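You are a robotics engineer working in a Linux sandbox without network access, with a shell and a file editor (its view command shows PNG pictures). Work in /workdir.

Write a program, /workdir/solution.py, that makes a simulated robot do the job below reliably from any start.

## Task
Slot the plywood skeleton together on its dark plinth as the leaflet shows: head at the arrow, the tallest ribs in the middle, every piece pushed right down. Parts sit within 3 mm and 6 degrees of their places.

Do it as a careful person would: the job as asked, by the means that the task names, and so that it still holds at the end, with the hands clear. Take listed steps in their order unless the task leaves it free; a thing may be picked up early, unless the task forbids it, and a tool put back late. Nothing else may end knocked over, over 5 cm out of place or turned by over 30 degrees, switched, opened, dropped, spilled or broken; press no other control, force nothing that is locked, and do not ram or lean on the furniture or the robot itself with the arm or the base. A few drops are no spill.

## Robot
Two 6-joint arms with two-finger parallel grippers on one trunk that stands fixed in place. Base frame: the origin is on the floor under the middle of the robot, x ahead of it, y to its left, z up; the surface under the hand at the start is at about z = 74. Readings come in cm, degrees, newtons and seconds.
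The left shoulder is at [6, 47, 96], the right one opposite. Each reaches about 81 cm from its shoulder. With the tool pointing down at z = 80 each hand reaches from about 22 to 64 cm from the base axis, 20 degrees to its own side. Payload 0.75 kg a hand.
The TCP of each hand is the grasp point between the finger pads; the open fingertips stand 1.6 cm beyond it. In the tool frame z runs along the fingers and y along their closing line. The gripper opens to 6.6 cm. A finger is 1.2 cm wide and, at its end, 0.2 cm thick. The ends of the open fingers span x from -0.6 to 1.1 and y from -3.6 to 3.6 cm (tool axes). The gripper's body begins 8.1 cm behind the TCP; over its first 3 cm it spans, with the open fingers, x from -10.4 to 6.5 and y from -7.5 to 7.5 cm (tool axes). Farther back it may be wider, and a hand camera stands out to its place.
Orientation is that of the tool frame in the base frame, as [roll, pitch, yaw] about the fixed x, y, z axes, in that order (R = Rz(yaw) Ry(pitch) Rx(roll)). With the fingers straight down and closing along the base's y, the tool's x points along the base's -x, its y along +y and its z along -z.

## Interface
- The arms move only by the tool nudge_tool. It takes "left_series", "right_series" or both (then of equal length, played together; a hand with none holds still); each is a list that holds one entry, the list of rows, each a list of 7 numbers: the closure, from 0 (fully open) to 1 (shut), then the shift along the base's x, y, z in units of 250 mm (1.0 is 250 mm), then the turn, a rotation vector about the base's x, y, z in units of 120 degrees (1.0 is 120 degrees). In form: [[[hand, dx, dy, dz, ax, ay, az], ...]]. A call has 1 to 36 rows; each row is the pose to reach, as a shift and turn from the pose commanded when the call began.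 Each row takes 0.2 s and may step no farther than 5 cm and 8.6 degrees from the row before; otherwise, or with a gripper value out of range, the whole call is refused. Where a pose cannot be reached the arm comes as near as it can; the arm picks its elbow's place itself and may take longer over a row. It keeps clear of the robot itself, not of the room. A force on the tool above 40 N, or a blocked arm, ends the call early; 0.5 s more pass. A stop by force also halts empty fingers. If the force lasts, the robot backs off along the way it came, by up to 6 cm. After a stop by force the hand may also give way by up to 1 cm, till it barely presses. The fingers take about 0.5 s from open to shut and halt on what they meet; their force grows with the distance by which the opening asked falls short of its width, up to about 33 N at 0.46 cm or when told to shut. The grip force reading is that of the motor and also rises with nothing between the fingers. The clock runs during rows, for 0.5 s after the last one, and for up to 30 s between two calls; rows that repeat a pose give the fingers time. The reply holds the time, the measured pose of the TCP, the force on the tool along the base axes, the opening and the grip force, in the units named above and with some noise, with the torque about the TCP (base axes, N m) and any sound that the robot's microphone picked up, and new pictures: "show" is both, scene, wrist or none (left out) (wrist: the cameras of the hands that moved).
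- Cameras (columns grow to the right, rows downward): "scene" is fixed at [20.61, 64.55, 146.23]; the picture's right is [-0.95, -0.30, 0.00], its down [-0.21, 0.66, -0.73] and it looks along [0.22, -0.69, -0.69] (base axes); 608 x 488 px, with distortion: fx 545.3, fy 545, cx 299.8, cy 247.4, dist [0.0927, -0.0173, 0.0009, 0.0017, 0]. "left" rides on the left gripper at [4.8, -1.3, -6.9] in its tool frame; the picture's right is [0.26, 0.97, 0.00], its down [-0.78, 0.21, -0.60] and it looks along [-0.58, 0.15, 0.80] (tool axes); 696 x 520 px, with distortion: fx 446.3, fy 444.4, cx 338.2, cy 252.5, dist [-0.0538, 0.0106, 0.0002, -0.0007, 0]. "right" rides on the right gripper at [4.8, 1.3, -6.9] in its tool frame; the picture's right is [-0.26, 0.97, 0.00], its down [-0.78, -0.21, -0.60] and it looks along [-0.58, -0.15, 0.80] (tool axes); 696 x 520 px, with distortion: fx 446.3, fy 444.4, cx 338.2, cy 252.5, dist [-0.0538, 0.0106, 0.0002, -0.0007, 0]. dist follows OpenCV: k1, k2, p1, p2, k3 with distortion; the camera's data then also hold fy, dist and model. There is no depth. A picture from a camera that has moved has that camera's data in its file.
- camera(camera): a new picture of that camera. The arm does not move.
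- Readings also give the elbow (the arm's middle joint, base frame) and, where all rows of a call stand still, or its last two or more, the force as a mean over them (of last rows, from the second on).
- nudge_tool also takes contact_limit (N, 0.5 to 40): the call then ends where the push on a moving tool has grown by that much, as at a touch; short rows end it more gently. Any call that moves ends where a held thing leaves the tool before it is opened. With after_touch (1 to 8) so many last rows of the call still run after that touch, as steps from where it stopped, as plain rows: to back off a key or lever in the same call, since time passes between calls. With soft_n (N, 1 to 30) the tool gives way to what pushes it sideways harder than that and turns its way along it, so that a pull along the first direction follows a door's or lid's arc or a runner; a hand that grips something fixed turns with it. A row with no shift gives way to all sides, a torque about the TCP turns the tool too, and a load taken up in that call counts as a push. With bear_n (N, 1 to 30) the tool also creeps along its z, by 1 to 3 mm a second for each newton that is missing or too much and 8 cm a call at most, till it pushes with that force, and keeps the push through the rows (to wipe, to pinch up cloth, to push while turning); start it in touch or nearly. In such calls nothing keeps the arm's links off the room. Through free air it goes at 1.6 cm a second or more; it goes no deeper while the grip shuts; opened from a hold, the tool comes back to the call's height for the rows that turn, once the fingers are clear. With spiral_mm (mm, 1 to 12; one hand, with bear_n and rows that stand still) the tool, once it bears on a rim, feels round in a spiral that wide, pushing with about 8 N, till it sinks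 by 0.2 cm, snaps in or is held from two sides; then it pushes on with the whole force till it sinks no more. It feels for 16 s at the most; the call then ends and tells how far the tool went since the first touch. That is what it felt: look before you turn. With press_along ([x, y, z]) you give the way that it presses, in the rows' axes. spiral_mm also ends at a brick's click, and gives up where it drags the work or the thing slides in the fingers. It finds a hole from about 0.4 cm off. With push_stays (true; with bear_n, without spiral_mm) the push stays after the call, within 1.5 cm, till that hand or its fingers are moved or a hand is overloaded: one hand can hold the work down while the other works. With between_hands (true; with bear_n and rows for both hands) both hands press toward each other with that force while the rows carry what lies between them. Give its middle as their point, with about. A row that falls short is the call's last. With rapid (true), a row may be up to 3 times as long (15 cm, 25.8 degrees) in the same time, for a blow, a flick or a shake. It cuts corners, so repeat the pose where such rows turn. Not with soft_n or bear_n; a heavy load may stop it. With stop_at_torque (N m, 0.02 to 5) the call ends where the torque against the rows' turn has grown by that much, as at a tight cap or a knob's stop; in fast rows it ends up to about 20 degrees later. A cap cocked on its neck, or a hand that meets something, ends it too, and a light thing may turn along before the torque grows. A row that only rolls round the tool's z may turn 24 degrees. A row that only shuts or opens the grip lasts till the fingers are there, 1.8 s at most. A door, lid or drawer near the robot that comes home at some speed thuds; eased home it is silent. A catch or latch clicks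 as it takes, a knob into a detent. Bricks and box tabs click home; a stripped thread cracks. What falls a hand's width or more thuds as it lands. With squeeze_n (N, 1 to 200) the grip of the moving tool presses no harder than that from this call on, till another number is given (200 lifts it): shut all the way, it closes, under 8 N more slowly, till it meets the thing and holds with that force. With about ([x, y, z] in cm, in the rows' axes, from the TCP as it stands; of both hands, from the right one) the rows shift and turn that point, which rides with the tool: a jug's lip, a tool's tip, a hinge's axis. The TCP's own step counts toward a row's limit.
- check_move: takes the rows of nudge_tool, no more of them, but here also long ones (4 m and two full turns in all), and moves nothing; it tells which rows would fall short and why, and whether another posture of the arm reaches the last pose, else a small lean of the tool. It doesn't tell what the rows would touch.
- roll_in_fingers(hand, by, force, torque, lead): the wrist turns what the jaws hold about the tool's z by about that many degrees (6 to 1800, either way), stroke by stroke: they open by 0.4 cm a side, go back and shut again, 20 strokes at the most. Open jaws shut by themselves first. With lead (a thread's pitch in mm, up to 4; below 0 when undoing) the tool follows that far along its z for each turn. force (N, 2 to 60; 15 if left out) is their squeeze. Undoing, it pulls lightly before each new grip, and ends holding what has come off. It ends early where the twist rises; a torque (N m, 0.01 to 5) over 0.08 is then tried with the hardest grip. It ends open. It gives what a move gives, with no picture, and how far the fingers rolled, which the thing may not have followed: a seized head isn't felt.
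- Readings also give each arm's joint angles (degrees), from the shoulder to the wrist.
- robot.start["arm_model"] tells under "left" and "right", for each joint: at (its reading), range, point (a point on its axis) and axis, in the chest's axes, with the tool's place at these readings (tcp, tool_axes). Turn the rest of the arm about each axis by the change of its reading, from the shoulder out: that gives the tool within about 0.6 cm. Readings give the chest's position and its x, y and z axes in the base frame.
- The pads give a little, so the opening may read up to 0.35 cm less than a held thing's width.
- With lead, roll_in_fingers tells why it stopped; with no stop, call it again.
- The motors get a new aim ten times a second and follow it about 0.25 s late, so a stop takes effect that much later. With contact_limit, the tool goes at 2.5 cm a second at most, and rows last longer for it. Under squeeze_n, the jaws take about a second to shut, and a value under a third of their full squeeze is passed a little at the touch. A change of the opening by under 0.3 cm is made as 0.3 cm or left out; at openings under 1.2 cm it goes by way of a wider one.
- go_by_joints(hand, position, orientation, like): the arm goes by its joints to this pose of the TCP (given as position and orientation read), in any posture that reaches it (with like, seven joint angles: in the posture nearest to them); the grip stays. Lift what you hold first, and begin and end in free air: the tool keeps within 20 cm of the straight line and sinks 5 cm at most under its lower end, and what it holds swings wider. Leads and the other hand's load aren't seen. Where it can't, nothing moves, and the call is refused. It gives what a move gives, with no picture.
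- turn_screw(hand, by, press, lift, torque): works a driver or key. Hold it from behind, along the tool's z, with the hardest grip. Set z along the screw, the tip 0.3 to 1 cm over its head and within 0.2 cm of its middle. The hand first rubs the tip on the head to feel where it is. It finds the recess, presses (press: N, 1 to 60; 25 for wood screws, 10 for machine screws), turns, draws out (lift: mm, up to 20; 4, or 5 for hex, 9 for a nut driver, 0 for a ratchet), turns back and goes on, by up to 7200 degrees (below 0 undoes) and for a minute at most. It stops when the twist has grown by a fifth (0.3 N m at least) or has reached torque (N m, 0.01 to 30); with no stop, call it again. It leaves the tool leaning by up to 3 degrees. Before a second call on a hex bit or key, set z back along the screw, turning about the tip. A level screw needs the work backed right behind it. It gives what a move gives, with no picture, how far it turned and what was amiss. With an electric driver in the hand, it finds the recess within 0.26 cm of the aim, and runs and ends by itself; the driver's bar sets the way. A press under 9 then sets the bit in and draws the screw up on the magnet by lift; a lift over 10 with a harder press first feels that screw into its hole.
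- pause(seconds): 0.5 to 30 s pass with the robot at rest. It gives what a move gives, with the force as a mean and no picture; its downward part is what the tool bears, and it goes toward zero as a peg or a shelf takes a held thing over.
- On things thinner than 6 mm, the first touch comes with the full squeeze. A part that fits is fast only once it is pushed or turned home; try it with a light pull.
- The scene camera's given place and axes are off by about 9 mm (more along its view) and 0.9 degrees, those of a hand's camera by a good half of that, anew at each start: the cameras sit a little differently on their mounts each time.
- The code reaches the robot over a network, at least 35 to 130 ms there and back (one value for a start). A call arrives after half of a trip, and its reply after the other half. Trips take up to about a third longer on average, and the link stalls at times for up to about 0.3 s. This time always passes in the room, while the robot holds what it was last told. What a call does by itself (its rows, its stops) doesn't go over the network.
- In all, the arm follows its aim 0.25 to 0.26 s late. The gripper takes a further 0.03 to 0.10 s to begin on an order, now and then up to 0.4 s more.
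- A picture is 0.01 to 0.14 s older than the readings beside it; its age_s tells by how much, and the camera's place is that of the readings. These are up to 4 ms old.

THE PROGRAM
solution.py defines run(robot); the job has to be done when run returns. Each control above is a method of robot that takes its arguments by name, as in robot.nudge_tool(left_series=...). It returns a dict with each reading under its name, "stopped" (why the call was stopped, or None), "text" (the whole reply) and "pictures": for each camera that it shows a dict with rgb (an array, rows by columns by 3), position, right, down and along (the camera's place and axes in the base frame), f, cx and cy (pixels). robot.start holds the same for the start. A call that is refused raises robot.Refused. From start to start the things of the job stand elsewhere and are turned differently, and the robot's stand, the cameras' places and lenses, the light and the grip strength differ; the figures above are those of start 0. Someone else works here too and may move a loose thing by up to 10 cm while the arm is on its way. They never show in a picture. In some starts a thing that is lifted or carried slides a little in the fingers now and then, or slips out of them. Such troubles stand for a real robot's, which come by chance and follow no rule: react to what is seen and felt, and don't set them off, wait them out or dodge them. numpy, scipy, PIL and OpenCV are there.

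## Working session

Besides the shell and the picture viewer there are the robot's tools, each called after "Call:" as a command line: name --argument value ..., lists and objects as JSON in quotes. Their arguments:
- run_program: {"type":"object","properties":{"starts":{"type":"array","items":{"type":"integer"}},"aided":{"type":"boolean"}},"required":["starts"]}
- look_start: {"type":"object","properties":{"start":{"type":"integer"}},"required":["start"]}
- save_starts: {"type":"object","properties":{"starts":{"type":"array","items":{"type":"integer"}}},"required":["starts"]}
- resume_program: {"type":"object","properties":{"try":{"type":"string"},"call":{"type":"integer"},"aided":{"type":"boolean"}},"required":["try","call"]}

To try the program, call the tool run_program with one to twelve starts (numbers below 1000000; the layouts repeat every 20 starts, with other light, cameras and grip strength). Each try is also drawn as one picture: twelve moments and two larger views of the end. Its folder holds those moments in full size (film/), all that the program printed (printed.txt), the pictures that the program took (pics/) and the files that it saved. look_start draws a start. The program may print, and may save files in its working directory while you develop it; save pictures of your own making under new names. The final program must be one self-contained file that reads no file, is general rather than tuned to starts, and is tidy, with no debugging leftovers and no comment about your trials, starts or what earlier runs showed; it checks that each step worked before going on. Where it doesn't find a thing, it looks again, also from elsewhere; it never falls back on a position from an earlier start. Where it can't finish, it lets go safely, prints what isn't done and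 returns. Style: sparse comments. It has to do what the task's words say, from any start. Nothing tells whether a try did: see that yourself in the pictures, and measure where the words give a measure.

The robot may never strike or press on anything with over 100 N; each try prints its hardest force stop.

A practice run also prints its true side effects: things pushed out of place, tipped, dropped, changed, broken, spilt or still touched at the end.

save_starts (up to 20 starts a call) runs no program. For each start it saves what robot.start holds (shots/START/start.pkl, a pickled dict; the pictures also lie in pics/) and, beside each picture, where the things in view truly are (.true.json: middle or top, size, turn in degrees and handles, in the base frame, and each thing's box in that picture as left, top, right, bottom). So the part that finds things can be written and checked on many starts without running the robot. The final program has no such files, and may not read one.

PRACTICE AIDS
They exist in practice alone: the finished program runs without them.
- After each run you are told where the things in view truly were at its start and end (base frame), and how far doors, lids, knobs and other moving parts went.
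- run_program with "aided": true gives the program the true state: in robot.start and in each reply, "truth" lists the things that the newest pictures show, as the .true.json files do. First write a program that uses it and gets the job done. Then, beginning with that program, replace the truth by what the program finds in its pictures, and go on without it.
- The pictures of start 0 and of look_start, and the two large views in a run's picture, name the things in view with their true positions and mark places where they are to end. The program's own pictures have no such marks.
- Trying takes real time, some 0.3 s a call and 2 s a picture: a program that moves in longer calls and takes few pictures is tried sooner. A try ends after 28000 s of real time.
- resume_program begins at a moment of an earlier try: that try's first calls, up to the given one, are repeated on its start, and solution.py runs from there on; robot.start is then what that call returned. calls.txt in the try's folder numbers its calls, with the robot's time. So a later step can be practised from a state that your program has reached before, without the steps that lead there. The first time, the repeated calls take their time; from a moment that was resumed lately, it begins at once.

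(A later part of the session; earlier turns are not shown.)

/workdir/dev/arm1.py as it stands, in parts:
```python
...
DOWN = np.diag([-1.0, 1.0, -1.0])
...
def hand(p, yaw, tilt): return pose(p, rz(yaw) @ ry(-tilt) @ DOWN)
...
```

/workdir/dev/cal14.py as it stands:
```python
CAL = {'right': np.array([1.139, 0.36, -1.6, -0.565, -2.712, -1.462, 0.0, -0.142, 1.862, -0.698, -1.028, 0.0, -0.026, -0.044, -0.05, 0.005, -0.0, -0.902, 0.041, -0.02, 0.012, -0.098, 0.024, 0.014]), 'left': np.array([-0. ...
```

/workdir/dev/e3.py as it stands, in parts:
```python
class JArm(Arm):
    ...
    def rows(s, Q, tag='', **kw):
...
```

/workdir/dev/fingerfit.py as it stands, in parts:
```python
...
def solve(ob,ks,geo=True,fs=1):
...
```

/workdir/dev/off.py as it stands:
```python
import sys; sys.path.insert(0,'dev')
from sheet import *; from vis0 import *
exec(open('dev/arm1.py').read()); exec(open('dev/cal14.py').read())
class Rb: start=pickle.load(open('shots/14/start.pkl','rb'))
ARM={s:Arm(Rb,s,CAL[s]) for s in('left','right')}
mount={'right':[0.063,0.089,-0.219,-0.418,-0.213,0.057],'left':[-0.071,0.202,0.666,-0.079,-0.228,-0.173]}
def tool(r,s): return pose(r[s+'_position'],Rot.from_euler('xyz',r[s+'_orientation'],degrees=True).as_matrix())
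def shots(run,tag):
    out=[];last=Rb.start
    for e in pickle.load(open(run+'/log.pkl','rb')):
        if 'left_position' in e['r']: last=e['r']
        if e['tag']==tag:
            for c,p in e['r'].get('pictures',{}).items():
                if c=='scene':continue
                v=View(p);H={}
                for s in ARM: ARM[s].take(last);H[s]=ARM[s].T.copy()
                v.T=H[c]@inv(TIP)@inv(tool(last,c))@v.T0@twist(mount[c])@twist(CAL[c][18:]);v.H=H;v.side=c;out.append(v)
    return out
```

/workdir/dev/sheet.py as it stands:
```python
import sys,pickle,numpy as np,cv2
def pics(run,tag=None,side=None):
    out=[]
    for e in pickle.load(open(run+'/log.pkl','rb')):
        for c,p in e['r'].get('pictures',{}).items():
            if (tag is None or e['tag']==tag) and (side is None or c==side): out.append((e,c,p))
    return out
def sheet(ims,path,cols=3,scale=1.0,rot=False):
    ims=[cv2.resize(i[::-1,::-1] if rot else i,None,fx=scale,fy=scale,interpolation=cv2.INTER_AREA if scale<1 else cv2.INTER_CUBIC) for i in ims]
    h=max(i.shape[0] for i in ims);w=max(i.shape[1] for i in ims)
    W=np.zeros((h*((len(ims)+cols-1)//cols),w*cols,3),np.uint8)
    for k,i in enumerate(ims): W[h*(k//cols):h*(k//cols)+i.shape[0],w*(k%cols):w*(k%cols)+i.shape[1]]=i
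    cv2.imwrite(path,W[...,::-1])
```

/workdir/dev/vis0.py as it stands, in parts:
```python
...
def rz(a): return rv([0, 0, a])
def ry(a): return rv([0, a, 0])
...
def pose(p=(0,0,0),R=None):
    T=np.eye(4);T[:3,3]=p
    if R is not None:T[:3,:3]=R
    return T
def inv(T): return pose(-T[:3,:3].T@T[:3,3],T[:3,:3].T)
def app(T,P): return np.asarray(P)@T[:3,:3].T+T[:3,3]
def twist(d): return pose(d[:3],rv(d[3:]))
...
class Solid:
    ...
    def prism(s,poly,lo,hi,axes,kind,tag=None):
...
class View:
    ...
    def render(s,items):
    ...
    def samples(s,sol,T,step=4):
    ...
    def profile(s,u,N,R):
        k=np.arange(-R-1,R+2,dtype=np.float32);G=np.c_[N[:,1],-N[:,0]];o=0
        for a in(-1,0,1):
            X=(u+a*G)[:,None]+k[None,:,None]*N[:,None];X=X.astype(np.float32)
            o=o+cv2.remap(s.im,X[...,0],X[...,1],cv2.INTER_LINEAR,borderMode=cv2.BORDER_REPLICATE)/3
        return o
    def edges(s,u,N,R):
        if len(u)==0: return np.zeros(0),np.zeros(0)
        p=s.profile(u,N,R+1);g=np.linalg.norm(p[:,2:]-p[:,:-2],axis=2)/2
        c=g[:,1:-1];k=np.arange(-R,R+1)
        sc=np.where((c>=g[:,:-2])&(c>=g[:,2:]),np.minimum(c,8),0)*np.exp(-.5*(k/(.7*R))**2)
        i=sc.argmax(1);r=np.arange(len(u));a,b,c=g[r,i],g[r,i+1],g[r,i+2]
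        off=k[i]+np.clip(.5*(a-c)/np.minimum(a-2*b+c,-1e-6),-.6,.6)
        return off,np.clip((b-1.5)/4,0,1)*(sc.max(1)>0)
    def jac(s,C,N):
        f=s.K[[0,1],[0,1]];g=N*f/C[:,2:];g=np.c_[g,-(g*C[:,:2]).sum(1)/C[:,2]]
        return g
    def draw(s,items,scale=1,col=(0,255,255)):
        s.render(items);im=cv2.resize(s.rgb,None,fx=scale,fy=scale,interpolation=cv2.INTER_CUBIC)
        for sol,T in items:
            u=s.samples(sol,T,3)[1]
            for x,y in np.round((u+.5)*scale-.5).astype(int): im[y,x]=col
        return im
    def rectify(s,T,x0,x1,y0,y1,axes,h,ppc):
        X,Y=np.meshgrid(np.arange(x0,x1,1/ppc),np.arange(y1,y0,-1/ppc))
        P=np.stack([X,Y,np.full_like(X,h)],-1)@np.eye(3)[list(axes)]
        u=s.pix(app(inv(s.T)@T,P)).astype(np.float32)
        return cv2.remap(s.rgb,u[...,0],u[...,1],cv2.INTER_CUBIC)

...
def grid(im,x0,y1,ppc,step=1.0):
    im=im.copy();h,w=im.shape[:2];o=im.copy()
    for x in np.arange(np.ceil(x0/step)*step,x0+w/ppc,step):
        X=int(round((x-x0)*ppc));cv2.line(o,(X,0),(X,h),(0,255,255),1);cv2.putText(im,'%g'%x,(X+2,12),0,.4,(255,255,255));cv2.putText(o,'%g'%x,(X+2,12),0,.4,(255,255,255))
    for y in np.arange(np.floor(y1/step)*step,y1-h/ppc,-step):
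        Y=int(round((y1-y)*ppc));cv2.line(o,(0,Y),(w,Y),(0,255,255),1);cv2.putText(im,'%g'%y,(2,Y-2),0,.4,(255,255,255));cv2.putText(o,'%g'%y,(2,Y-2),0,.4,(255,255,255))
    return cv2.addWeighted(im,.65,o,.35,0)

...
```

View /workdir/tmp/a.png

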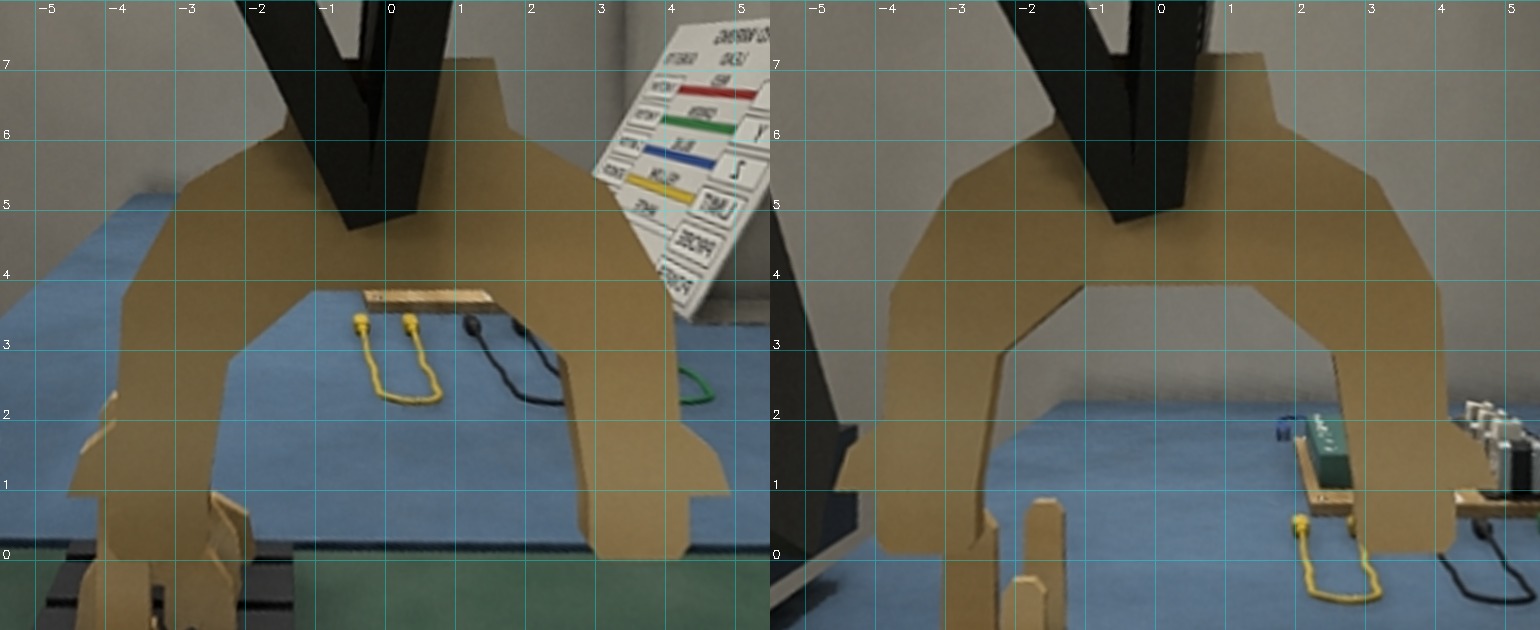

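View /workdir/tmp/b.png

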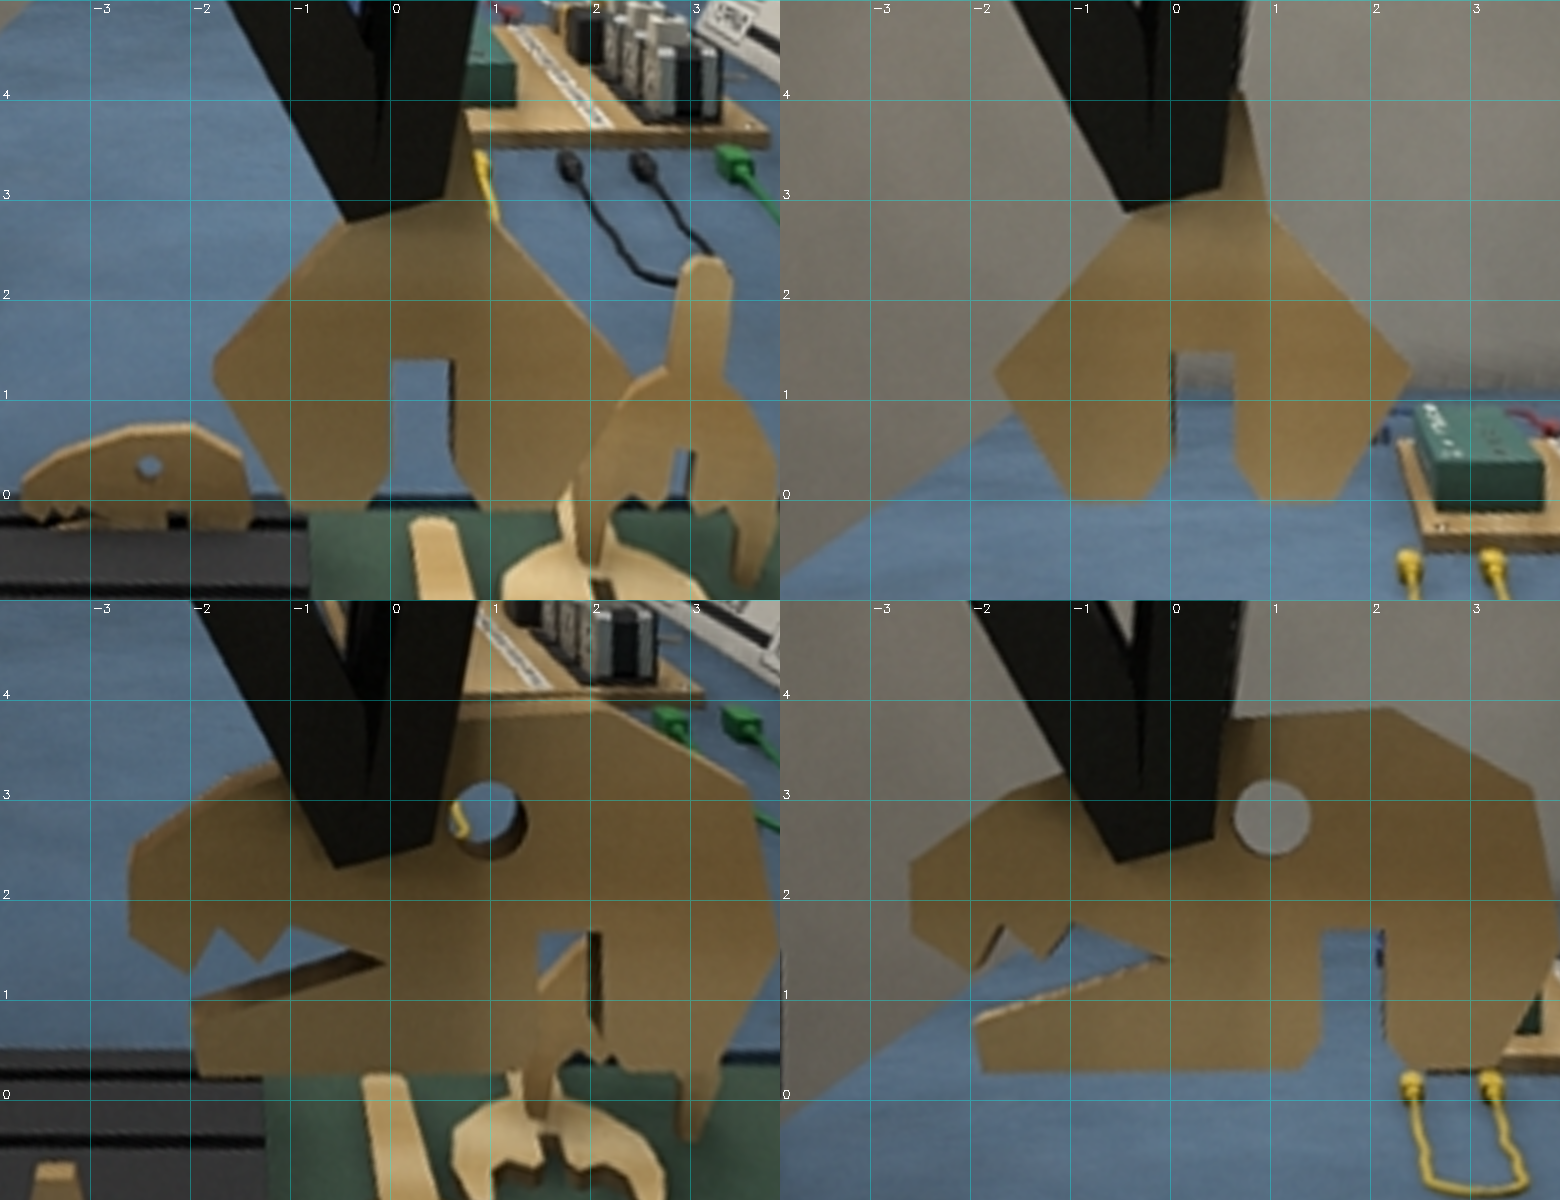

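```bash
cd /workdir; cat > tmp/v3.py <<'E'
import sys; sys.path.insert(0,'dev')
from off import *
def rect_part(run,tag,G,P0,box,ks,ppc,side='right',h=0.3):
    ims=[]
    for k in ks:
        v=shots(run,tag)[k];T=v.H[side]@inv(G)@P0
        ims.append(grid(v.rectify(T,*box,(0,2,1),h,ppc),box[0],box[3],ppc))
    return ims
r='runs/006_start14'
ims=rect_part(r,'tallest',hand((34.45,-17.7,84),90,10),pose((34.4,-17.7,74.5)),(-3.5,3.5,-.7,13),[0,2],70)
n=rect_part(r,'neck',hand((34.45,-14.1,76.5),90,0),pose((34.4,-14.1,74.5)),(-3.5,3.5,-.7,3.7),[0,1,2],70)
ims.append(np.vstack(n))
sheet(ims,'tmp/a.png',3)
G=pose((58.85, 8.0, 77.3), rz(-6) @ ry(-10) @ rz(-90) @ ry(-42) @ DOWN)
P0=pose((58.85, 8.0, 77.3), rz(-6) @ ry(-10)@rz(-90))@pose((2.6,0,-3.0))
ims=rect_part('runs/007_start14','bb',G,P0,(-3,17.5,-1,6),[1,2],75,'left',-.3)
ims+=rect_part('runs/007_start14','bb',G,P0,(-17.5,3,-1,6.5),[4],75,'left',-.3)
sheet(ims,'tmp/b.png',1)
E
python tmp/v3.py
```

```text
(no output)
```

View /workdir/tmp/a.png

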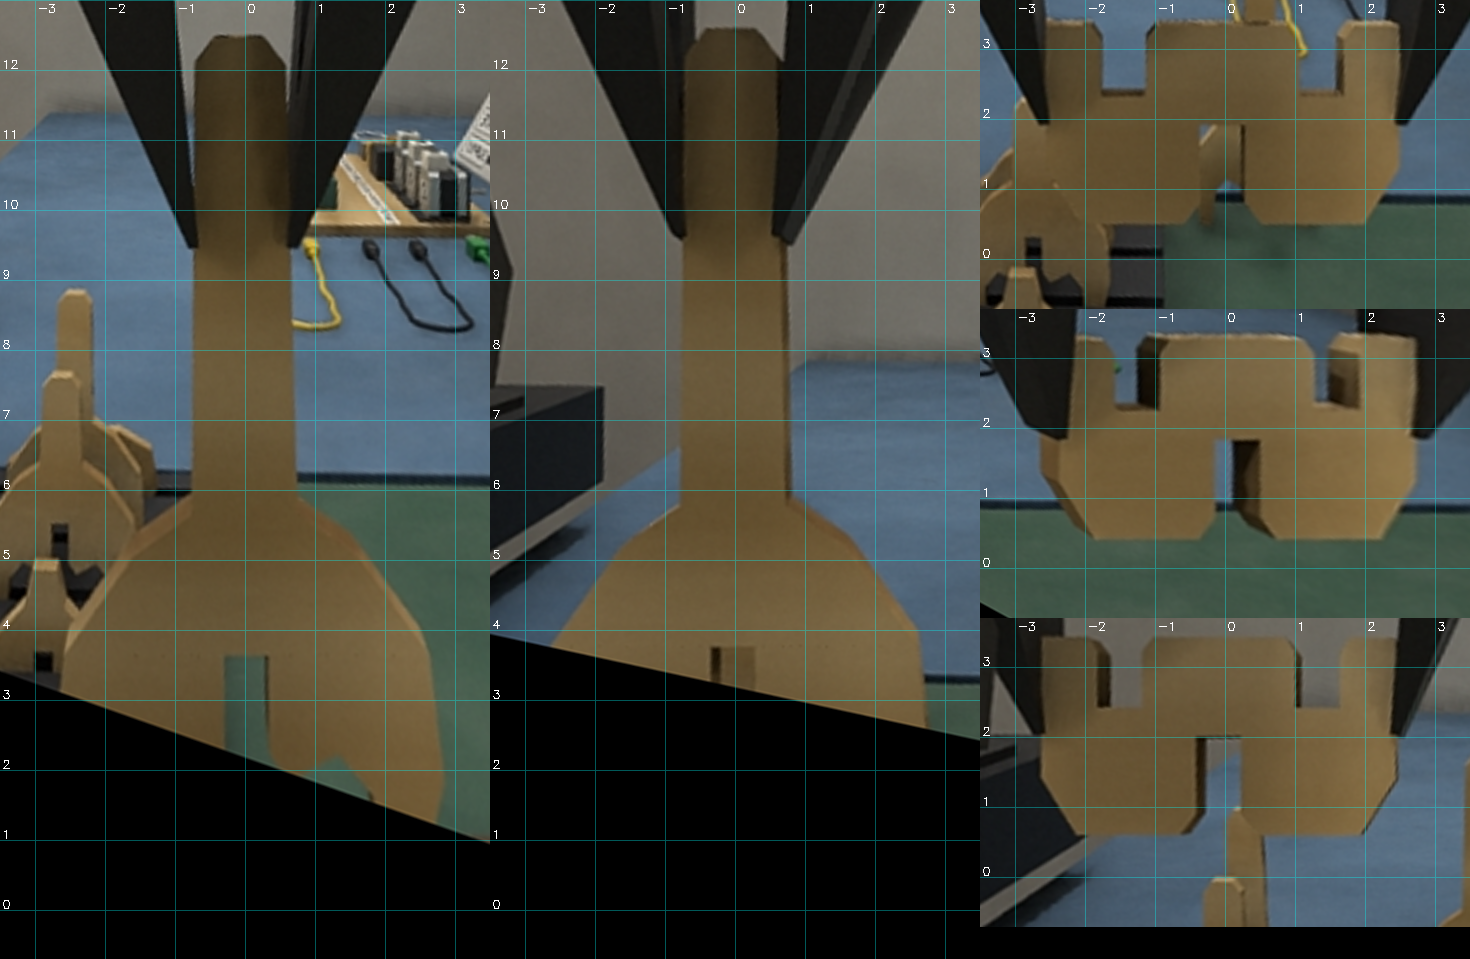

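View /workdir/tmp/b.png

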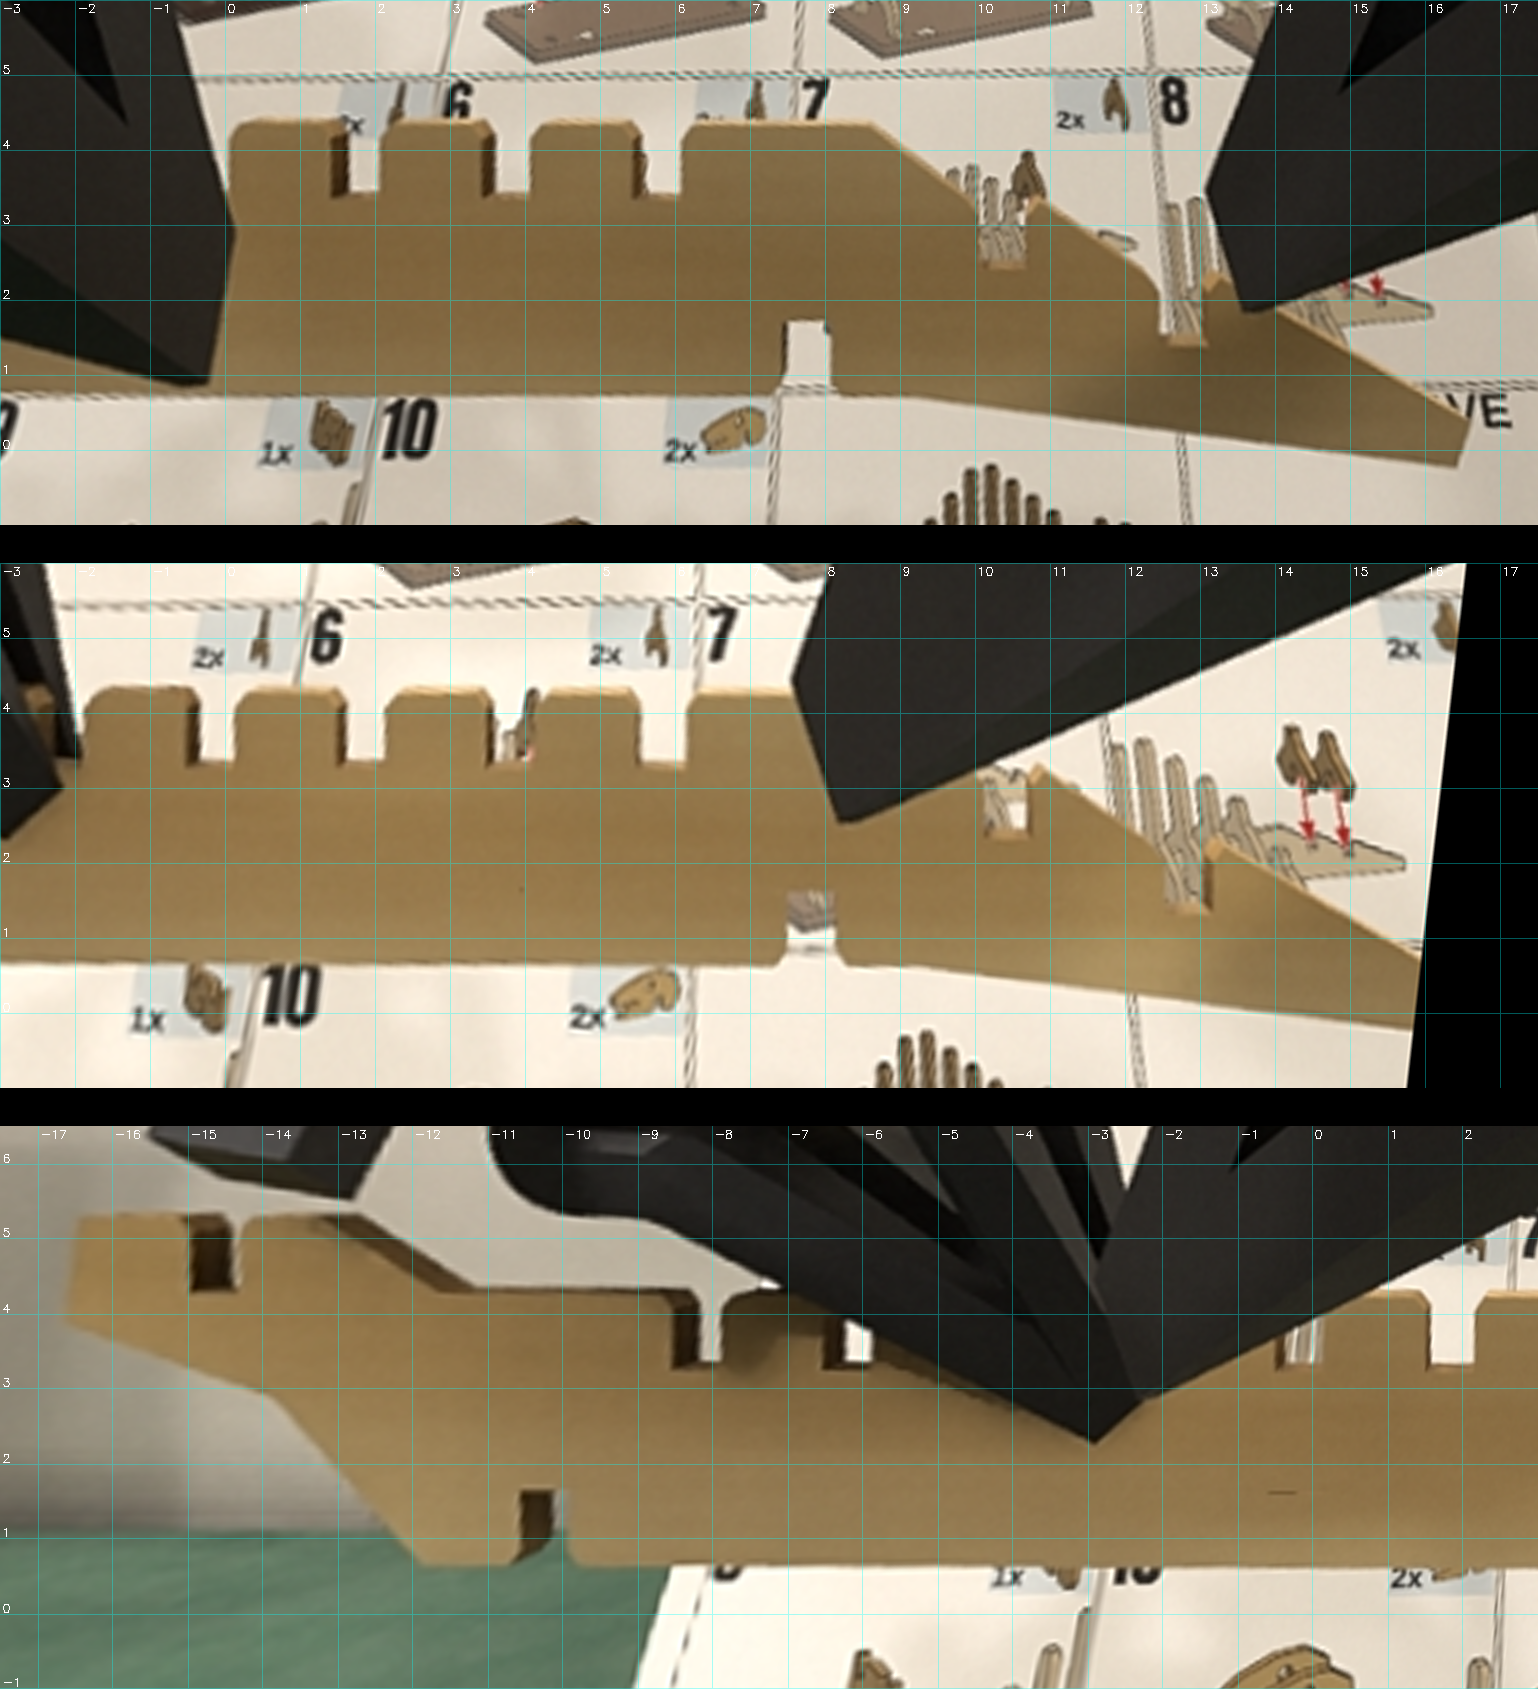

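```bash
cd /workdir
cat > tmp/v4.py <<'E'
import sys; sys.path.insert(0,'dev')
from off import *
def rect_part(run,tag,G,P0,box,ks,ppc,side='right',h=0.3):
    ims=[]
    for k in ks:
        v=shots(run,tag)[k];T=v.H[side]@inv(G)@P0 if G is not None else P0
        ims.append(grid(v.rectify(T,*box,(0,2,1),h,ppc),box[0],box[3],ppc))
    return ims
r='runs/006_start14'
ims=rect_part(r,'tallest_far',hand((34.45,-17.7,84),90,10),pose((34.4,-17.7,74.5)),(-3.5,3.5,-.7,7),[0],70)
ims+=rect_part(r,'tallest_own',hand((34.45,-17.7,84),90,10),pose((34.4,-17.7,74.5)),(-3.5,3.5,-.7,7),[0],70,h=-.3)
ims+=rect_part(r,'legs_pre',None,pose((34.4,-10.5,74.5)),(-3.5,3.5,1,8.7),[0],70,h=-.3)
v=shots('runs/007_start14','tail_pre')[0]
ims.append(grid(v.rectify(pose((34.4,-21.3,75.5)),-7,7,-7.7,7.7,(0,1,2),0,35),-7,7.7,35))
v=shots('runs/007_start14','bb_pre')[0]
ims.append(cv2.resize(np.clip(v.rgb[:260,:240].astype(int)*2,0,255).astype(np.uint8),None,fx=2,fy=2,interpolation=cv2.INTER_CUBIC))
v=shots('runs/007_start14','bb')[3]
ims.append(cv2.resize(np.clip(v.rgb[:180,200:400].astype(int)*2,0,255).astype(np.uint8),None,fx=2.45,fy=2.45,interpolation=cv2.INTER_CUBIC))
sheet(ims,'tmp/a.png',3)
E
python tmp/v4.py
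```

```text
(no output)
```

View /workdir/tmp/a.png

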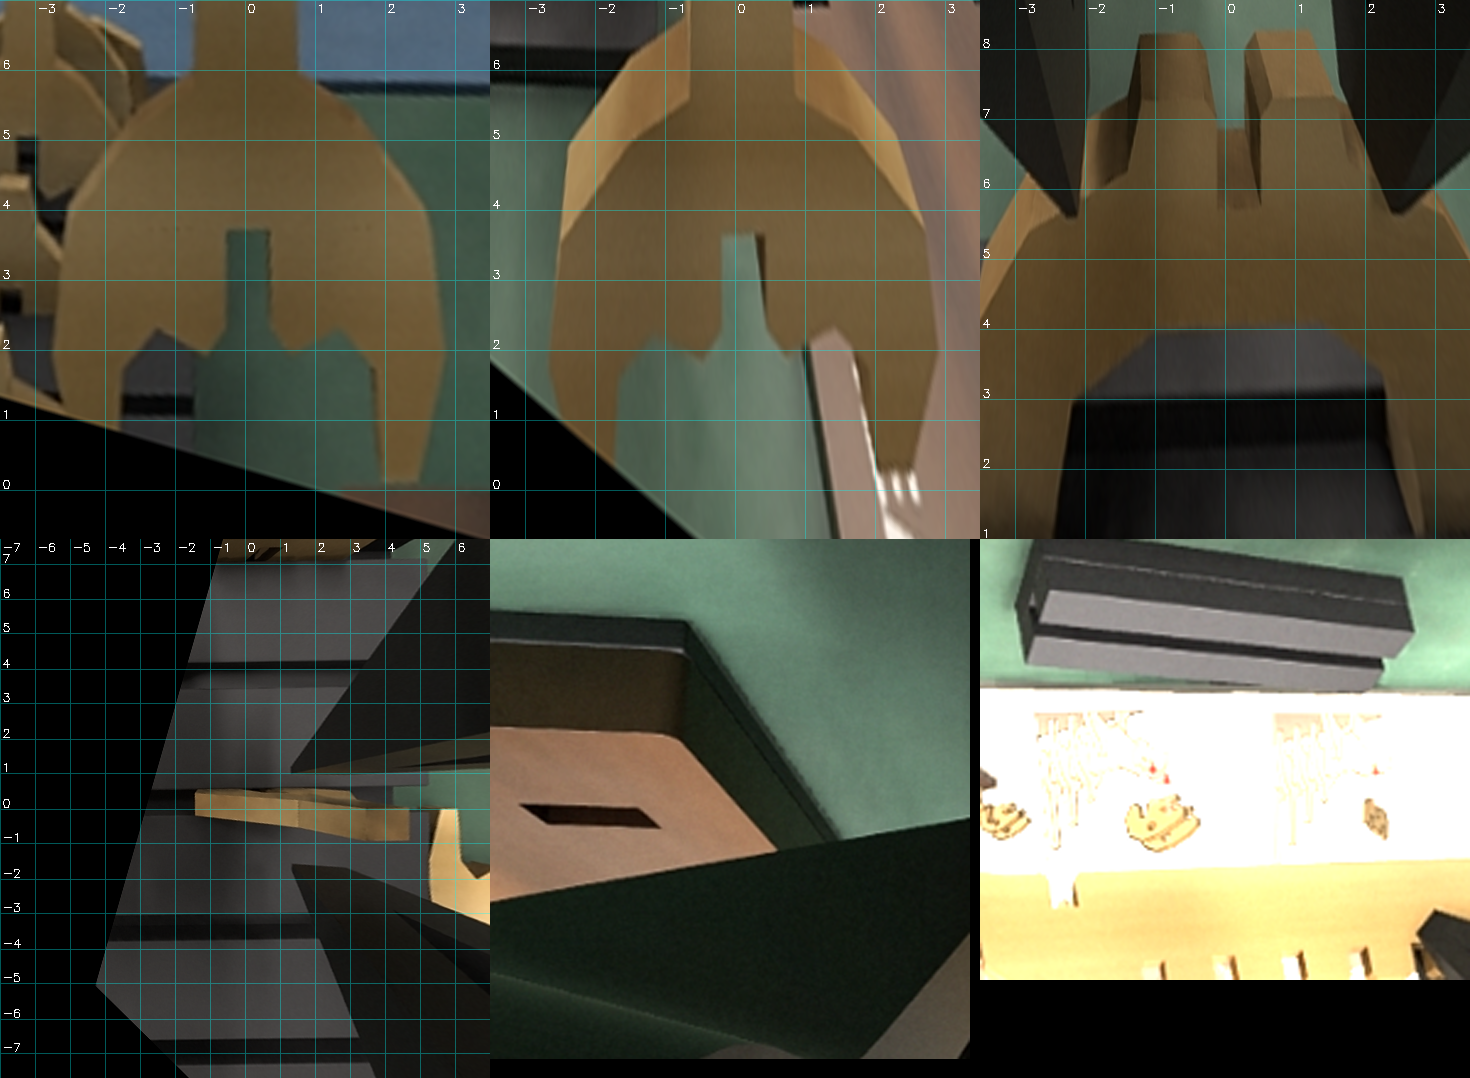

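```bash
cd /workdir; cat > dev/shapefit.py <<'E'
import sys; sys.path.insert(0,'dev')
from off import *
def wood(c):
    r,g,b=c[...,0]+1,c[...,1]+1,c[...,2]+1
    return (r>35)&(g/r>.66)&(g/r<.9)&(b/r<.62)
def fit(name,half,sym,views,box,Rs=(8,6,4,3,2,2,2)):
    X=np.array(half,float);X0=X.copy();n=len(X)
    full=lambda X:np.r_[X,X[::-1]*[-1,1]] if sym else X
    D=np.zeros((len(views),6));sig=np.array([.4,.1,.4,.7,1.5,.7])
    for ii,R in enumerate(Rs):
        sol=Solid().prism(full(X),-.3,.3,(0,2,1),1);rows=[];rr=[];ww=[];m=len(full(X))
        for k,(v,T0) in enumerate(views):
            T=T0@twist(D[k]);v.render([(sol,T)]);P,u,N,e,t=v.samples(sol,T,2)
            if len(u)==0:continue
            off,w=v.edges(u,N,R);pr=v.profile(u+off[:,None]*N,N,2);w=w*(wood(pr[:,0])^wood(pr[:,-1])if ii<3 else wood(pr[:,0])|wood(pr[:,-1]))*(pr.max(2).min(1)>(28 if name!='x' else 0))
            M=inv(v.T)@T;g=v.jac(app(M,P),N)@M[:3,:3];Jm=np.zeros((len(u),2*n+6*len(views)))
            Jm[:,2*n+6*k:2*n+6*k+6]=np.c_[g,np.cross(P,g)*np.pi/180]
            if ii>=2:
              for a in range(len(u)):
                _,i,j=sol.meta[e[a]]
                for idx,wt in((i,1-t[a]),(j,t[a])):
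                    s=1
                    if idx>=n:idx=m-1-idx;s=-1
                    Jm[a,2*idx]+=wt*s*g[a,0];Jm[a,2*idx+1]+=wt*g[a,2]
            rows.append(Jm);rr.append(off);ww.append(w)
        Jm=np.vstack(rows);r=np.concatenate(rr);W=np.concatenate(ww);d=np.zeros(Jm.shape[1])
        L=np.r_[np.full(2*n,1/.06**2),np.tile(1/sig**2,len(views))]
        for i,a in box:L[2*i+a]=1e7
        for it in range(8):
            c=max(.5,R/(1+it));w=W/(1+((r-Jm@d)/c)**2)**2/c**2
            d=np.linalg.solve(Jm.T@(Jm*w[:,None])+np.diag(L),Jm.T@(w*r)-L*np.r_[(X-X0).ravel(),D.ravel()])
        X+=d[:2*n].reshape(-1,2);D+=d[2*n:].reshape(-1,6)
    res=r-Jm@d;print(name,'n',int((W>.3).sum()),'med',np.median(np.abs(res[W>.3])).round(2));print(D)
    print(' '.join('(%.2f, %.2f),'%tuple(p) for p in X))
    sol=Solid().prism(full(X),-.3,.3,(0,2,1),1);out=[]
    for k,(v,T0) in enumerate(views):
        T=T0@twist(D[k]);im=v.draw([(sol,T)],2);u=v.samples(sol,T)[1]*2
        if len(u):
            a=np.maximum(u.min(0)-10,0).astype(int);b=(u.max(0)+10).astype(int);c=im[a[1]:b[1],a[0]:b[0]];s=380/max(c.shape[:2]);out.append(cv2.resize(c,None,fx=s,fy=s,interpolation=cv2.INTER_AREA))
    return out
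def held(run,tags,G,P0,side='right'): return [(v,v.H[side]@inv(G)@P0) for t in tags for v in shots(run,t)]
r6,r7='runs/006_start14','runs/007_start14';ims=[]
legs=[(1.2,3.85),(2.4,2.85),(2.7,.9),(2.7,.3),(2.9,0),(3.9,0),(4.1,.3),(4.1,.9),(4.7,.9),(4.5,1.5),(4,1.9),(3.95,3.75),(3.05,5.35),(1.6,6.1),(1.4,7.1),(.52,7.1),(.32,6.8),(.32,5.55)]
V=held(r7,['legs'],hand((34.4,-10.5,79.4),0,15),pose((34.52,-10.5,74.55)))+[(shots(r6,'legs_pre')[0],pose((34.48,-10.5,74.58)))]
ims+=fit('legs',legs,1,V,[(4,1),(5,1),(14,1),(8,0)])[:4]
rib=[(.32,3.65),(.32,2.3),(.65,1.85),(1.3,2.2),(1.8,1.6),(1.95,0),(2.45,0),(2.8,1.8),(2.6,3.8),(1.7,5.15),(.75,5.75),(.65,12),(.35,12.4)]
V=held(r6,['tallest','tallest_far','tallest_own'],hand((34.45,-17.7,84),90,10),pose((34.4,-17.7,74.56)))
ims+=fit('rib',rib,1,V,[(5,1),(6,1),(12,1)])[-2:]
tail=[(.32,1.5),(.32,.45),(.6,0),(1.35,0),(2.1,1.3),(.7,2.9),(.4,4.1)]
V=held(r7,['tail'],hand((34.5,-21.3,77.5),0,15),pose((34.72,-21.3,74.45)))+[(shots(r6,'tail_pre')[0],pose((34.5,-21.3,74.5)))]
ims+=fit('tail',tail,1,V,[(2,1),(3,1),(6,1)])[-2:]
neck=[(.32,1.4),(.32,.4),(.6,0),(2.05,0),(2.5,.85),(2.5,2.8),(2,2.8),(1.77,2.6),(1.77,1.8),(1.13,1.8),(1.13,2.6),(.95,2.8)]
V=held(r6,['neck','neck_own'],hand((34.45,-14.1,76.5),90,0),pose((34.35,-14.1,75.03)))
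ims+=fit('neck',neck,1,V,[(2,1),(3,1),(11,1),(5,0)])[-2:]
sk=[(-3.7,0),(-.52,0),(-.32,.3),(-.32,1.4),(.32,1.4),(.32,.3),(.52,0),(1.45,0),(2.1,1.3),(1.8,2.85),(.4,3.6),(-1.5,3.5),(-3.45,2.8),(-4.4,2.1),(-4.4,1.35),(-3.8,.95),(-3.5,1.45),(-3.1,1.1),(-2.8,1.45),(-1.85,1.1),(-3.8,.5)]
V=held(r7,['skull'],hand((34.5,-32.1,77),0,15),pose((36.32,-32.1,74.8)))
ims+=fit('skull',sk,0,V,[(0,1),(7,1),(10,1),(8,0),(13,0)])[-2:]
def slot(x,zb,z1,z2,s=1): return [(x+s*.52,z1),(x+s*.32,z1-s*.25),(x+s*.32,zb),(x-s*.32,zb),(x-s*.32,z2-s*.25),(x-s*.52,z2)]
bb=[(-15.3,4.6),(-15.4,3.2),(-12.6,2.2),(-10.6,0)]+slot(-9,1,0,0,-1)+slot(9,1,0,0,-1)+[(10.4,0),(17.6,-.9),(17.8,-.3)]+slot(14,.68,1.5,2.0)+slot(11.6,1.72,2.55,3.05)+[(9.8,3.6)]
for x in range(7,-8,-2):bb+=slot(x,2.62,3.6,3.6)
bb+=[(-10.4,3.6),(-12,4.6)]+slot(-13.4,3.62,4.6,4.6)
G=pose((58.85, 8.0, 77.3), rz(-6) @ ry(-10) @ rz(-90) @ ry(-42) @ DOWN)
P0=pose((58.85, 8.0, 77.3), rz(-6) @ ry(-10)@rz(-90))@pose((2.6-1.2,0,-3.0+.68))
ims+=fit('bb',bb,0,held(r7,['bb'],G,P0,'left'),[(3,1),(16,1),(1,0),(18,0)])[1:]
sheet(ims,'tmp/a.png',4)
E
python dev/shapefit.py
```

```text
legs n 1847 med 0.07
[[ 0.05  0.17  0.03  0.97 -0.29  0.38]
 [ 0.09  0.18  0.06  0.77 -0.41  0.32]
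 [ 0.04  0.18  0.08  0.71 -0.21  0.28]
 [ 0.12  0.04  0.08  0.09 -0.08  0.88]]
(1.20, 3.80), (2.39, 2.80), (2.69, 0.90), (2.69, 0.21), (2.85, 0.00), (3.95, -0.00), (4.10, 0.22), (4.10, 0.90), (4.70, 0.89), (4.50, 1.51), (4.00, 1.90), (3.90, 3.71), (3.00, 5.30), (1.60, 6.10), (1.40, 7.10), (0.50, 7.10), (0.32, 6.80), (0.32, 5.51),
rib n 1776 med 0.08
[[ 0.05  0.07  0.02 -0.24 -0.6   0.81]
 [ 0.09  0.17  0.01  0.12 -0.83  0.85]
 [ 0.    0.09  0.12 -0.15 -0.2   0.36]
 [ 0.06  0.11  0.11  0.06 -0.44  0.65]
 [ 0.14  0.    0.05  0.55 -0.61  0.65]]
(0.31, 3.62), (0.32, 2.24), (0.59, 1.82), (1.29, 2.21), (1.78, 1.65), (1.91, 0.00), (2.39, 0.00), (2.79, 1.81), (2.59, 3.63), (1.60, 5.03), (0.75, 5.63), (0.64, 12.00), (0.35, 12.40),
tail n 585 med 0.07
[[ 0.01 -0.01 -0.06  0.25 -0.06  0.36]
 [ 0.1   0.04 -0.03 -0.07 -0.16  0.29]
 [-0.    0.01  0.03  0.35 -0.   -0.41]
 [ 0.09 -0.06  0.01  0.11 -0.38  0.77]]
(0.32, 1.50), (0.31, 0.42), (0.60, -0.00), (1.30, -0.00), (2.11, 1.31), (0.65, 2.92), (0.41, 4.10),
neck n 1232 med 0.08
[[-0.01  0.17  0.03 -0.21  0.01  0.04]
 [ 0.07  0.24 -0.04 -0.01 -0.15  0.29]
 [-0.01  0.18  0.08 -0.04  0.14 -0.22]
 [ 0.12  0.18  0.03  0.13 -0.19  0.22]]
(0.32, 1.39), (0.32, 0.31), (0.55, -0.00), (2.00, -0.00), (2.50, 0.80), (2.50, 2.80), (1.87, 2.80), (1.71, 2.59), (1.71, 1.80), (1.08, 1.80), (1.08, 2.60), (0.93, 2.80),
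skull n 815 med 0.07
[[-0.01  0.06  0.    0.66 -0.7   0.56]
 [ 0.07  0.12 -0.02  0.41 -0.7   0.17]
 [ 0.01  0.06  0.02 -0.14 -0.5   0.03]]
(-3.70, -0.00), (-0.53, -0.01), (-0.32, 0.31), (-0.32, 1.39), (0.32, 1.39), (0.31, 0.31), (0.55, 0.00), (1.41, -0.00), (2.10, 1.21), (1.80, 2.80), (0.41, 3.60), (-1.50, 3.50), (-3.42, 2.79), (-4.40, 2.10), (-4.40, 1.39), (-3.79, 0.99), (-3.50, 1.50), (-3.10, 1.08), (-2.80, 1.49), (-1.81, 1.10), (-3.80, 0.51),
bb n 1684 med 0.09
[[-0.06 -0.02 -0.05 -0.54  0.08 -0.37]
 [-0.05 -0.09  0.09 -0.54  0.2  -0.01]
 [ 0.01 -0.05 -0.02  0.05  0.16  0.01]
 [ 0.02 -0.12 -0.06 -1.29  0.11 -0.07]
 [ 0.03 -0.1  -0.04 -0.4   0.2   0.05]]
(-15.25, 4.60), (-15.40, 3.20), (-12.60, 2.20), (-10.62, 0.00), (-9.52, 0.01), (-9.31, 0.25), (-9.32, 1.00), (-8.70, 1.00), (-8.70, 0.24), (-8.49, 0.01), (8.53, 0.00), (8.68, 0.22), (8.68, 1.00), (9.33, 1.01), (9.32, 0.23), (9.49, 0.00), (10.41, 0.00), (17.63, -0.91), (17.80, -0.29), (14.55, 1.57), (14.33, 1.26), (14.35, 0.71), (13.69, 0.71), (13.69, 1.75), (13.46, 1.95), (12.10, 2.51), (11.94, 2.30), (11.90, 1.71), (11.30, 1.72), (11.27, 2.80), (11.07, 3.04), (9.78, 3.55), (7.52, 3.54), (7.32, 3.35), (7.32, 2.59), (6.71, 2.60), (6.67, 3.36), (6.49, 3.56), (5.52, 3.56), (5.32, 3.35), (5.32, 2.60), (4.67, 2.61), (4.68, 3.42), (4.49, 3.60), (3.52, 3.54), (3.32, 3.35), (3.31, 2.61), (2.68, 2.60), (2.67, 3.41), (2.48, 3.58), (1.49, 3.59), (1.30, 3.36), (1.32, 2.62), (0.67, 2.59), (0.67, 3.35), (0.48, 3.60), (-0.48, 3.60), (-0.67, 3.35), (-0.69, 2.62), (-1.32, 2.61), (-1.34, 3.38), (-1.52, 3.60), (-2.48, 3.60), (-2.68, 3.35), (-2.68, 2.62), (-3.32, 2.62), (-3.32, 3.35), (-3.52, 3.60), (-4.48, 3.60), (-4.69, 3.35), (-4.69, 2.62), (-5.33, 2.60), (-5.34, 3.35), (-5.52, 3.60), (-6.49, 3.62), (-6.69, 3.36), (-6.67, 2.62), (-7.33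, 2.61), (-7.33, 3.39), (-7.53, 3.62), (-10.40, 3.60), (-12.02, 4.60), (-12.88, 4.61), (-13.09, 4.35), (-13.09, 3.64), (-13.73, 3.60), (-13.74, 4.35), (-13.92, 4.61),
```

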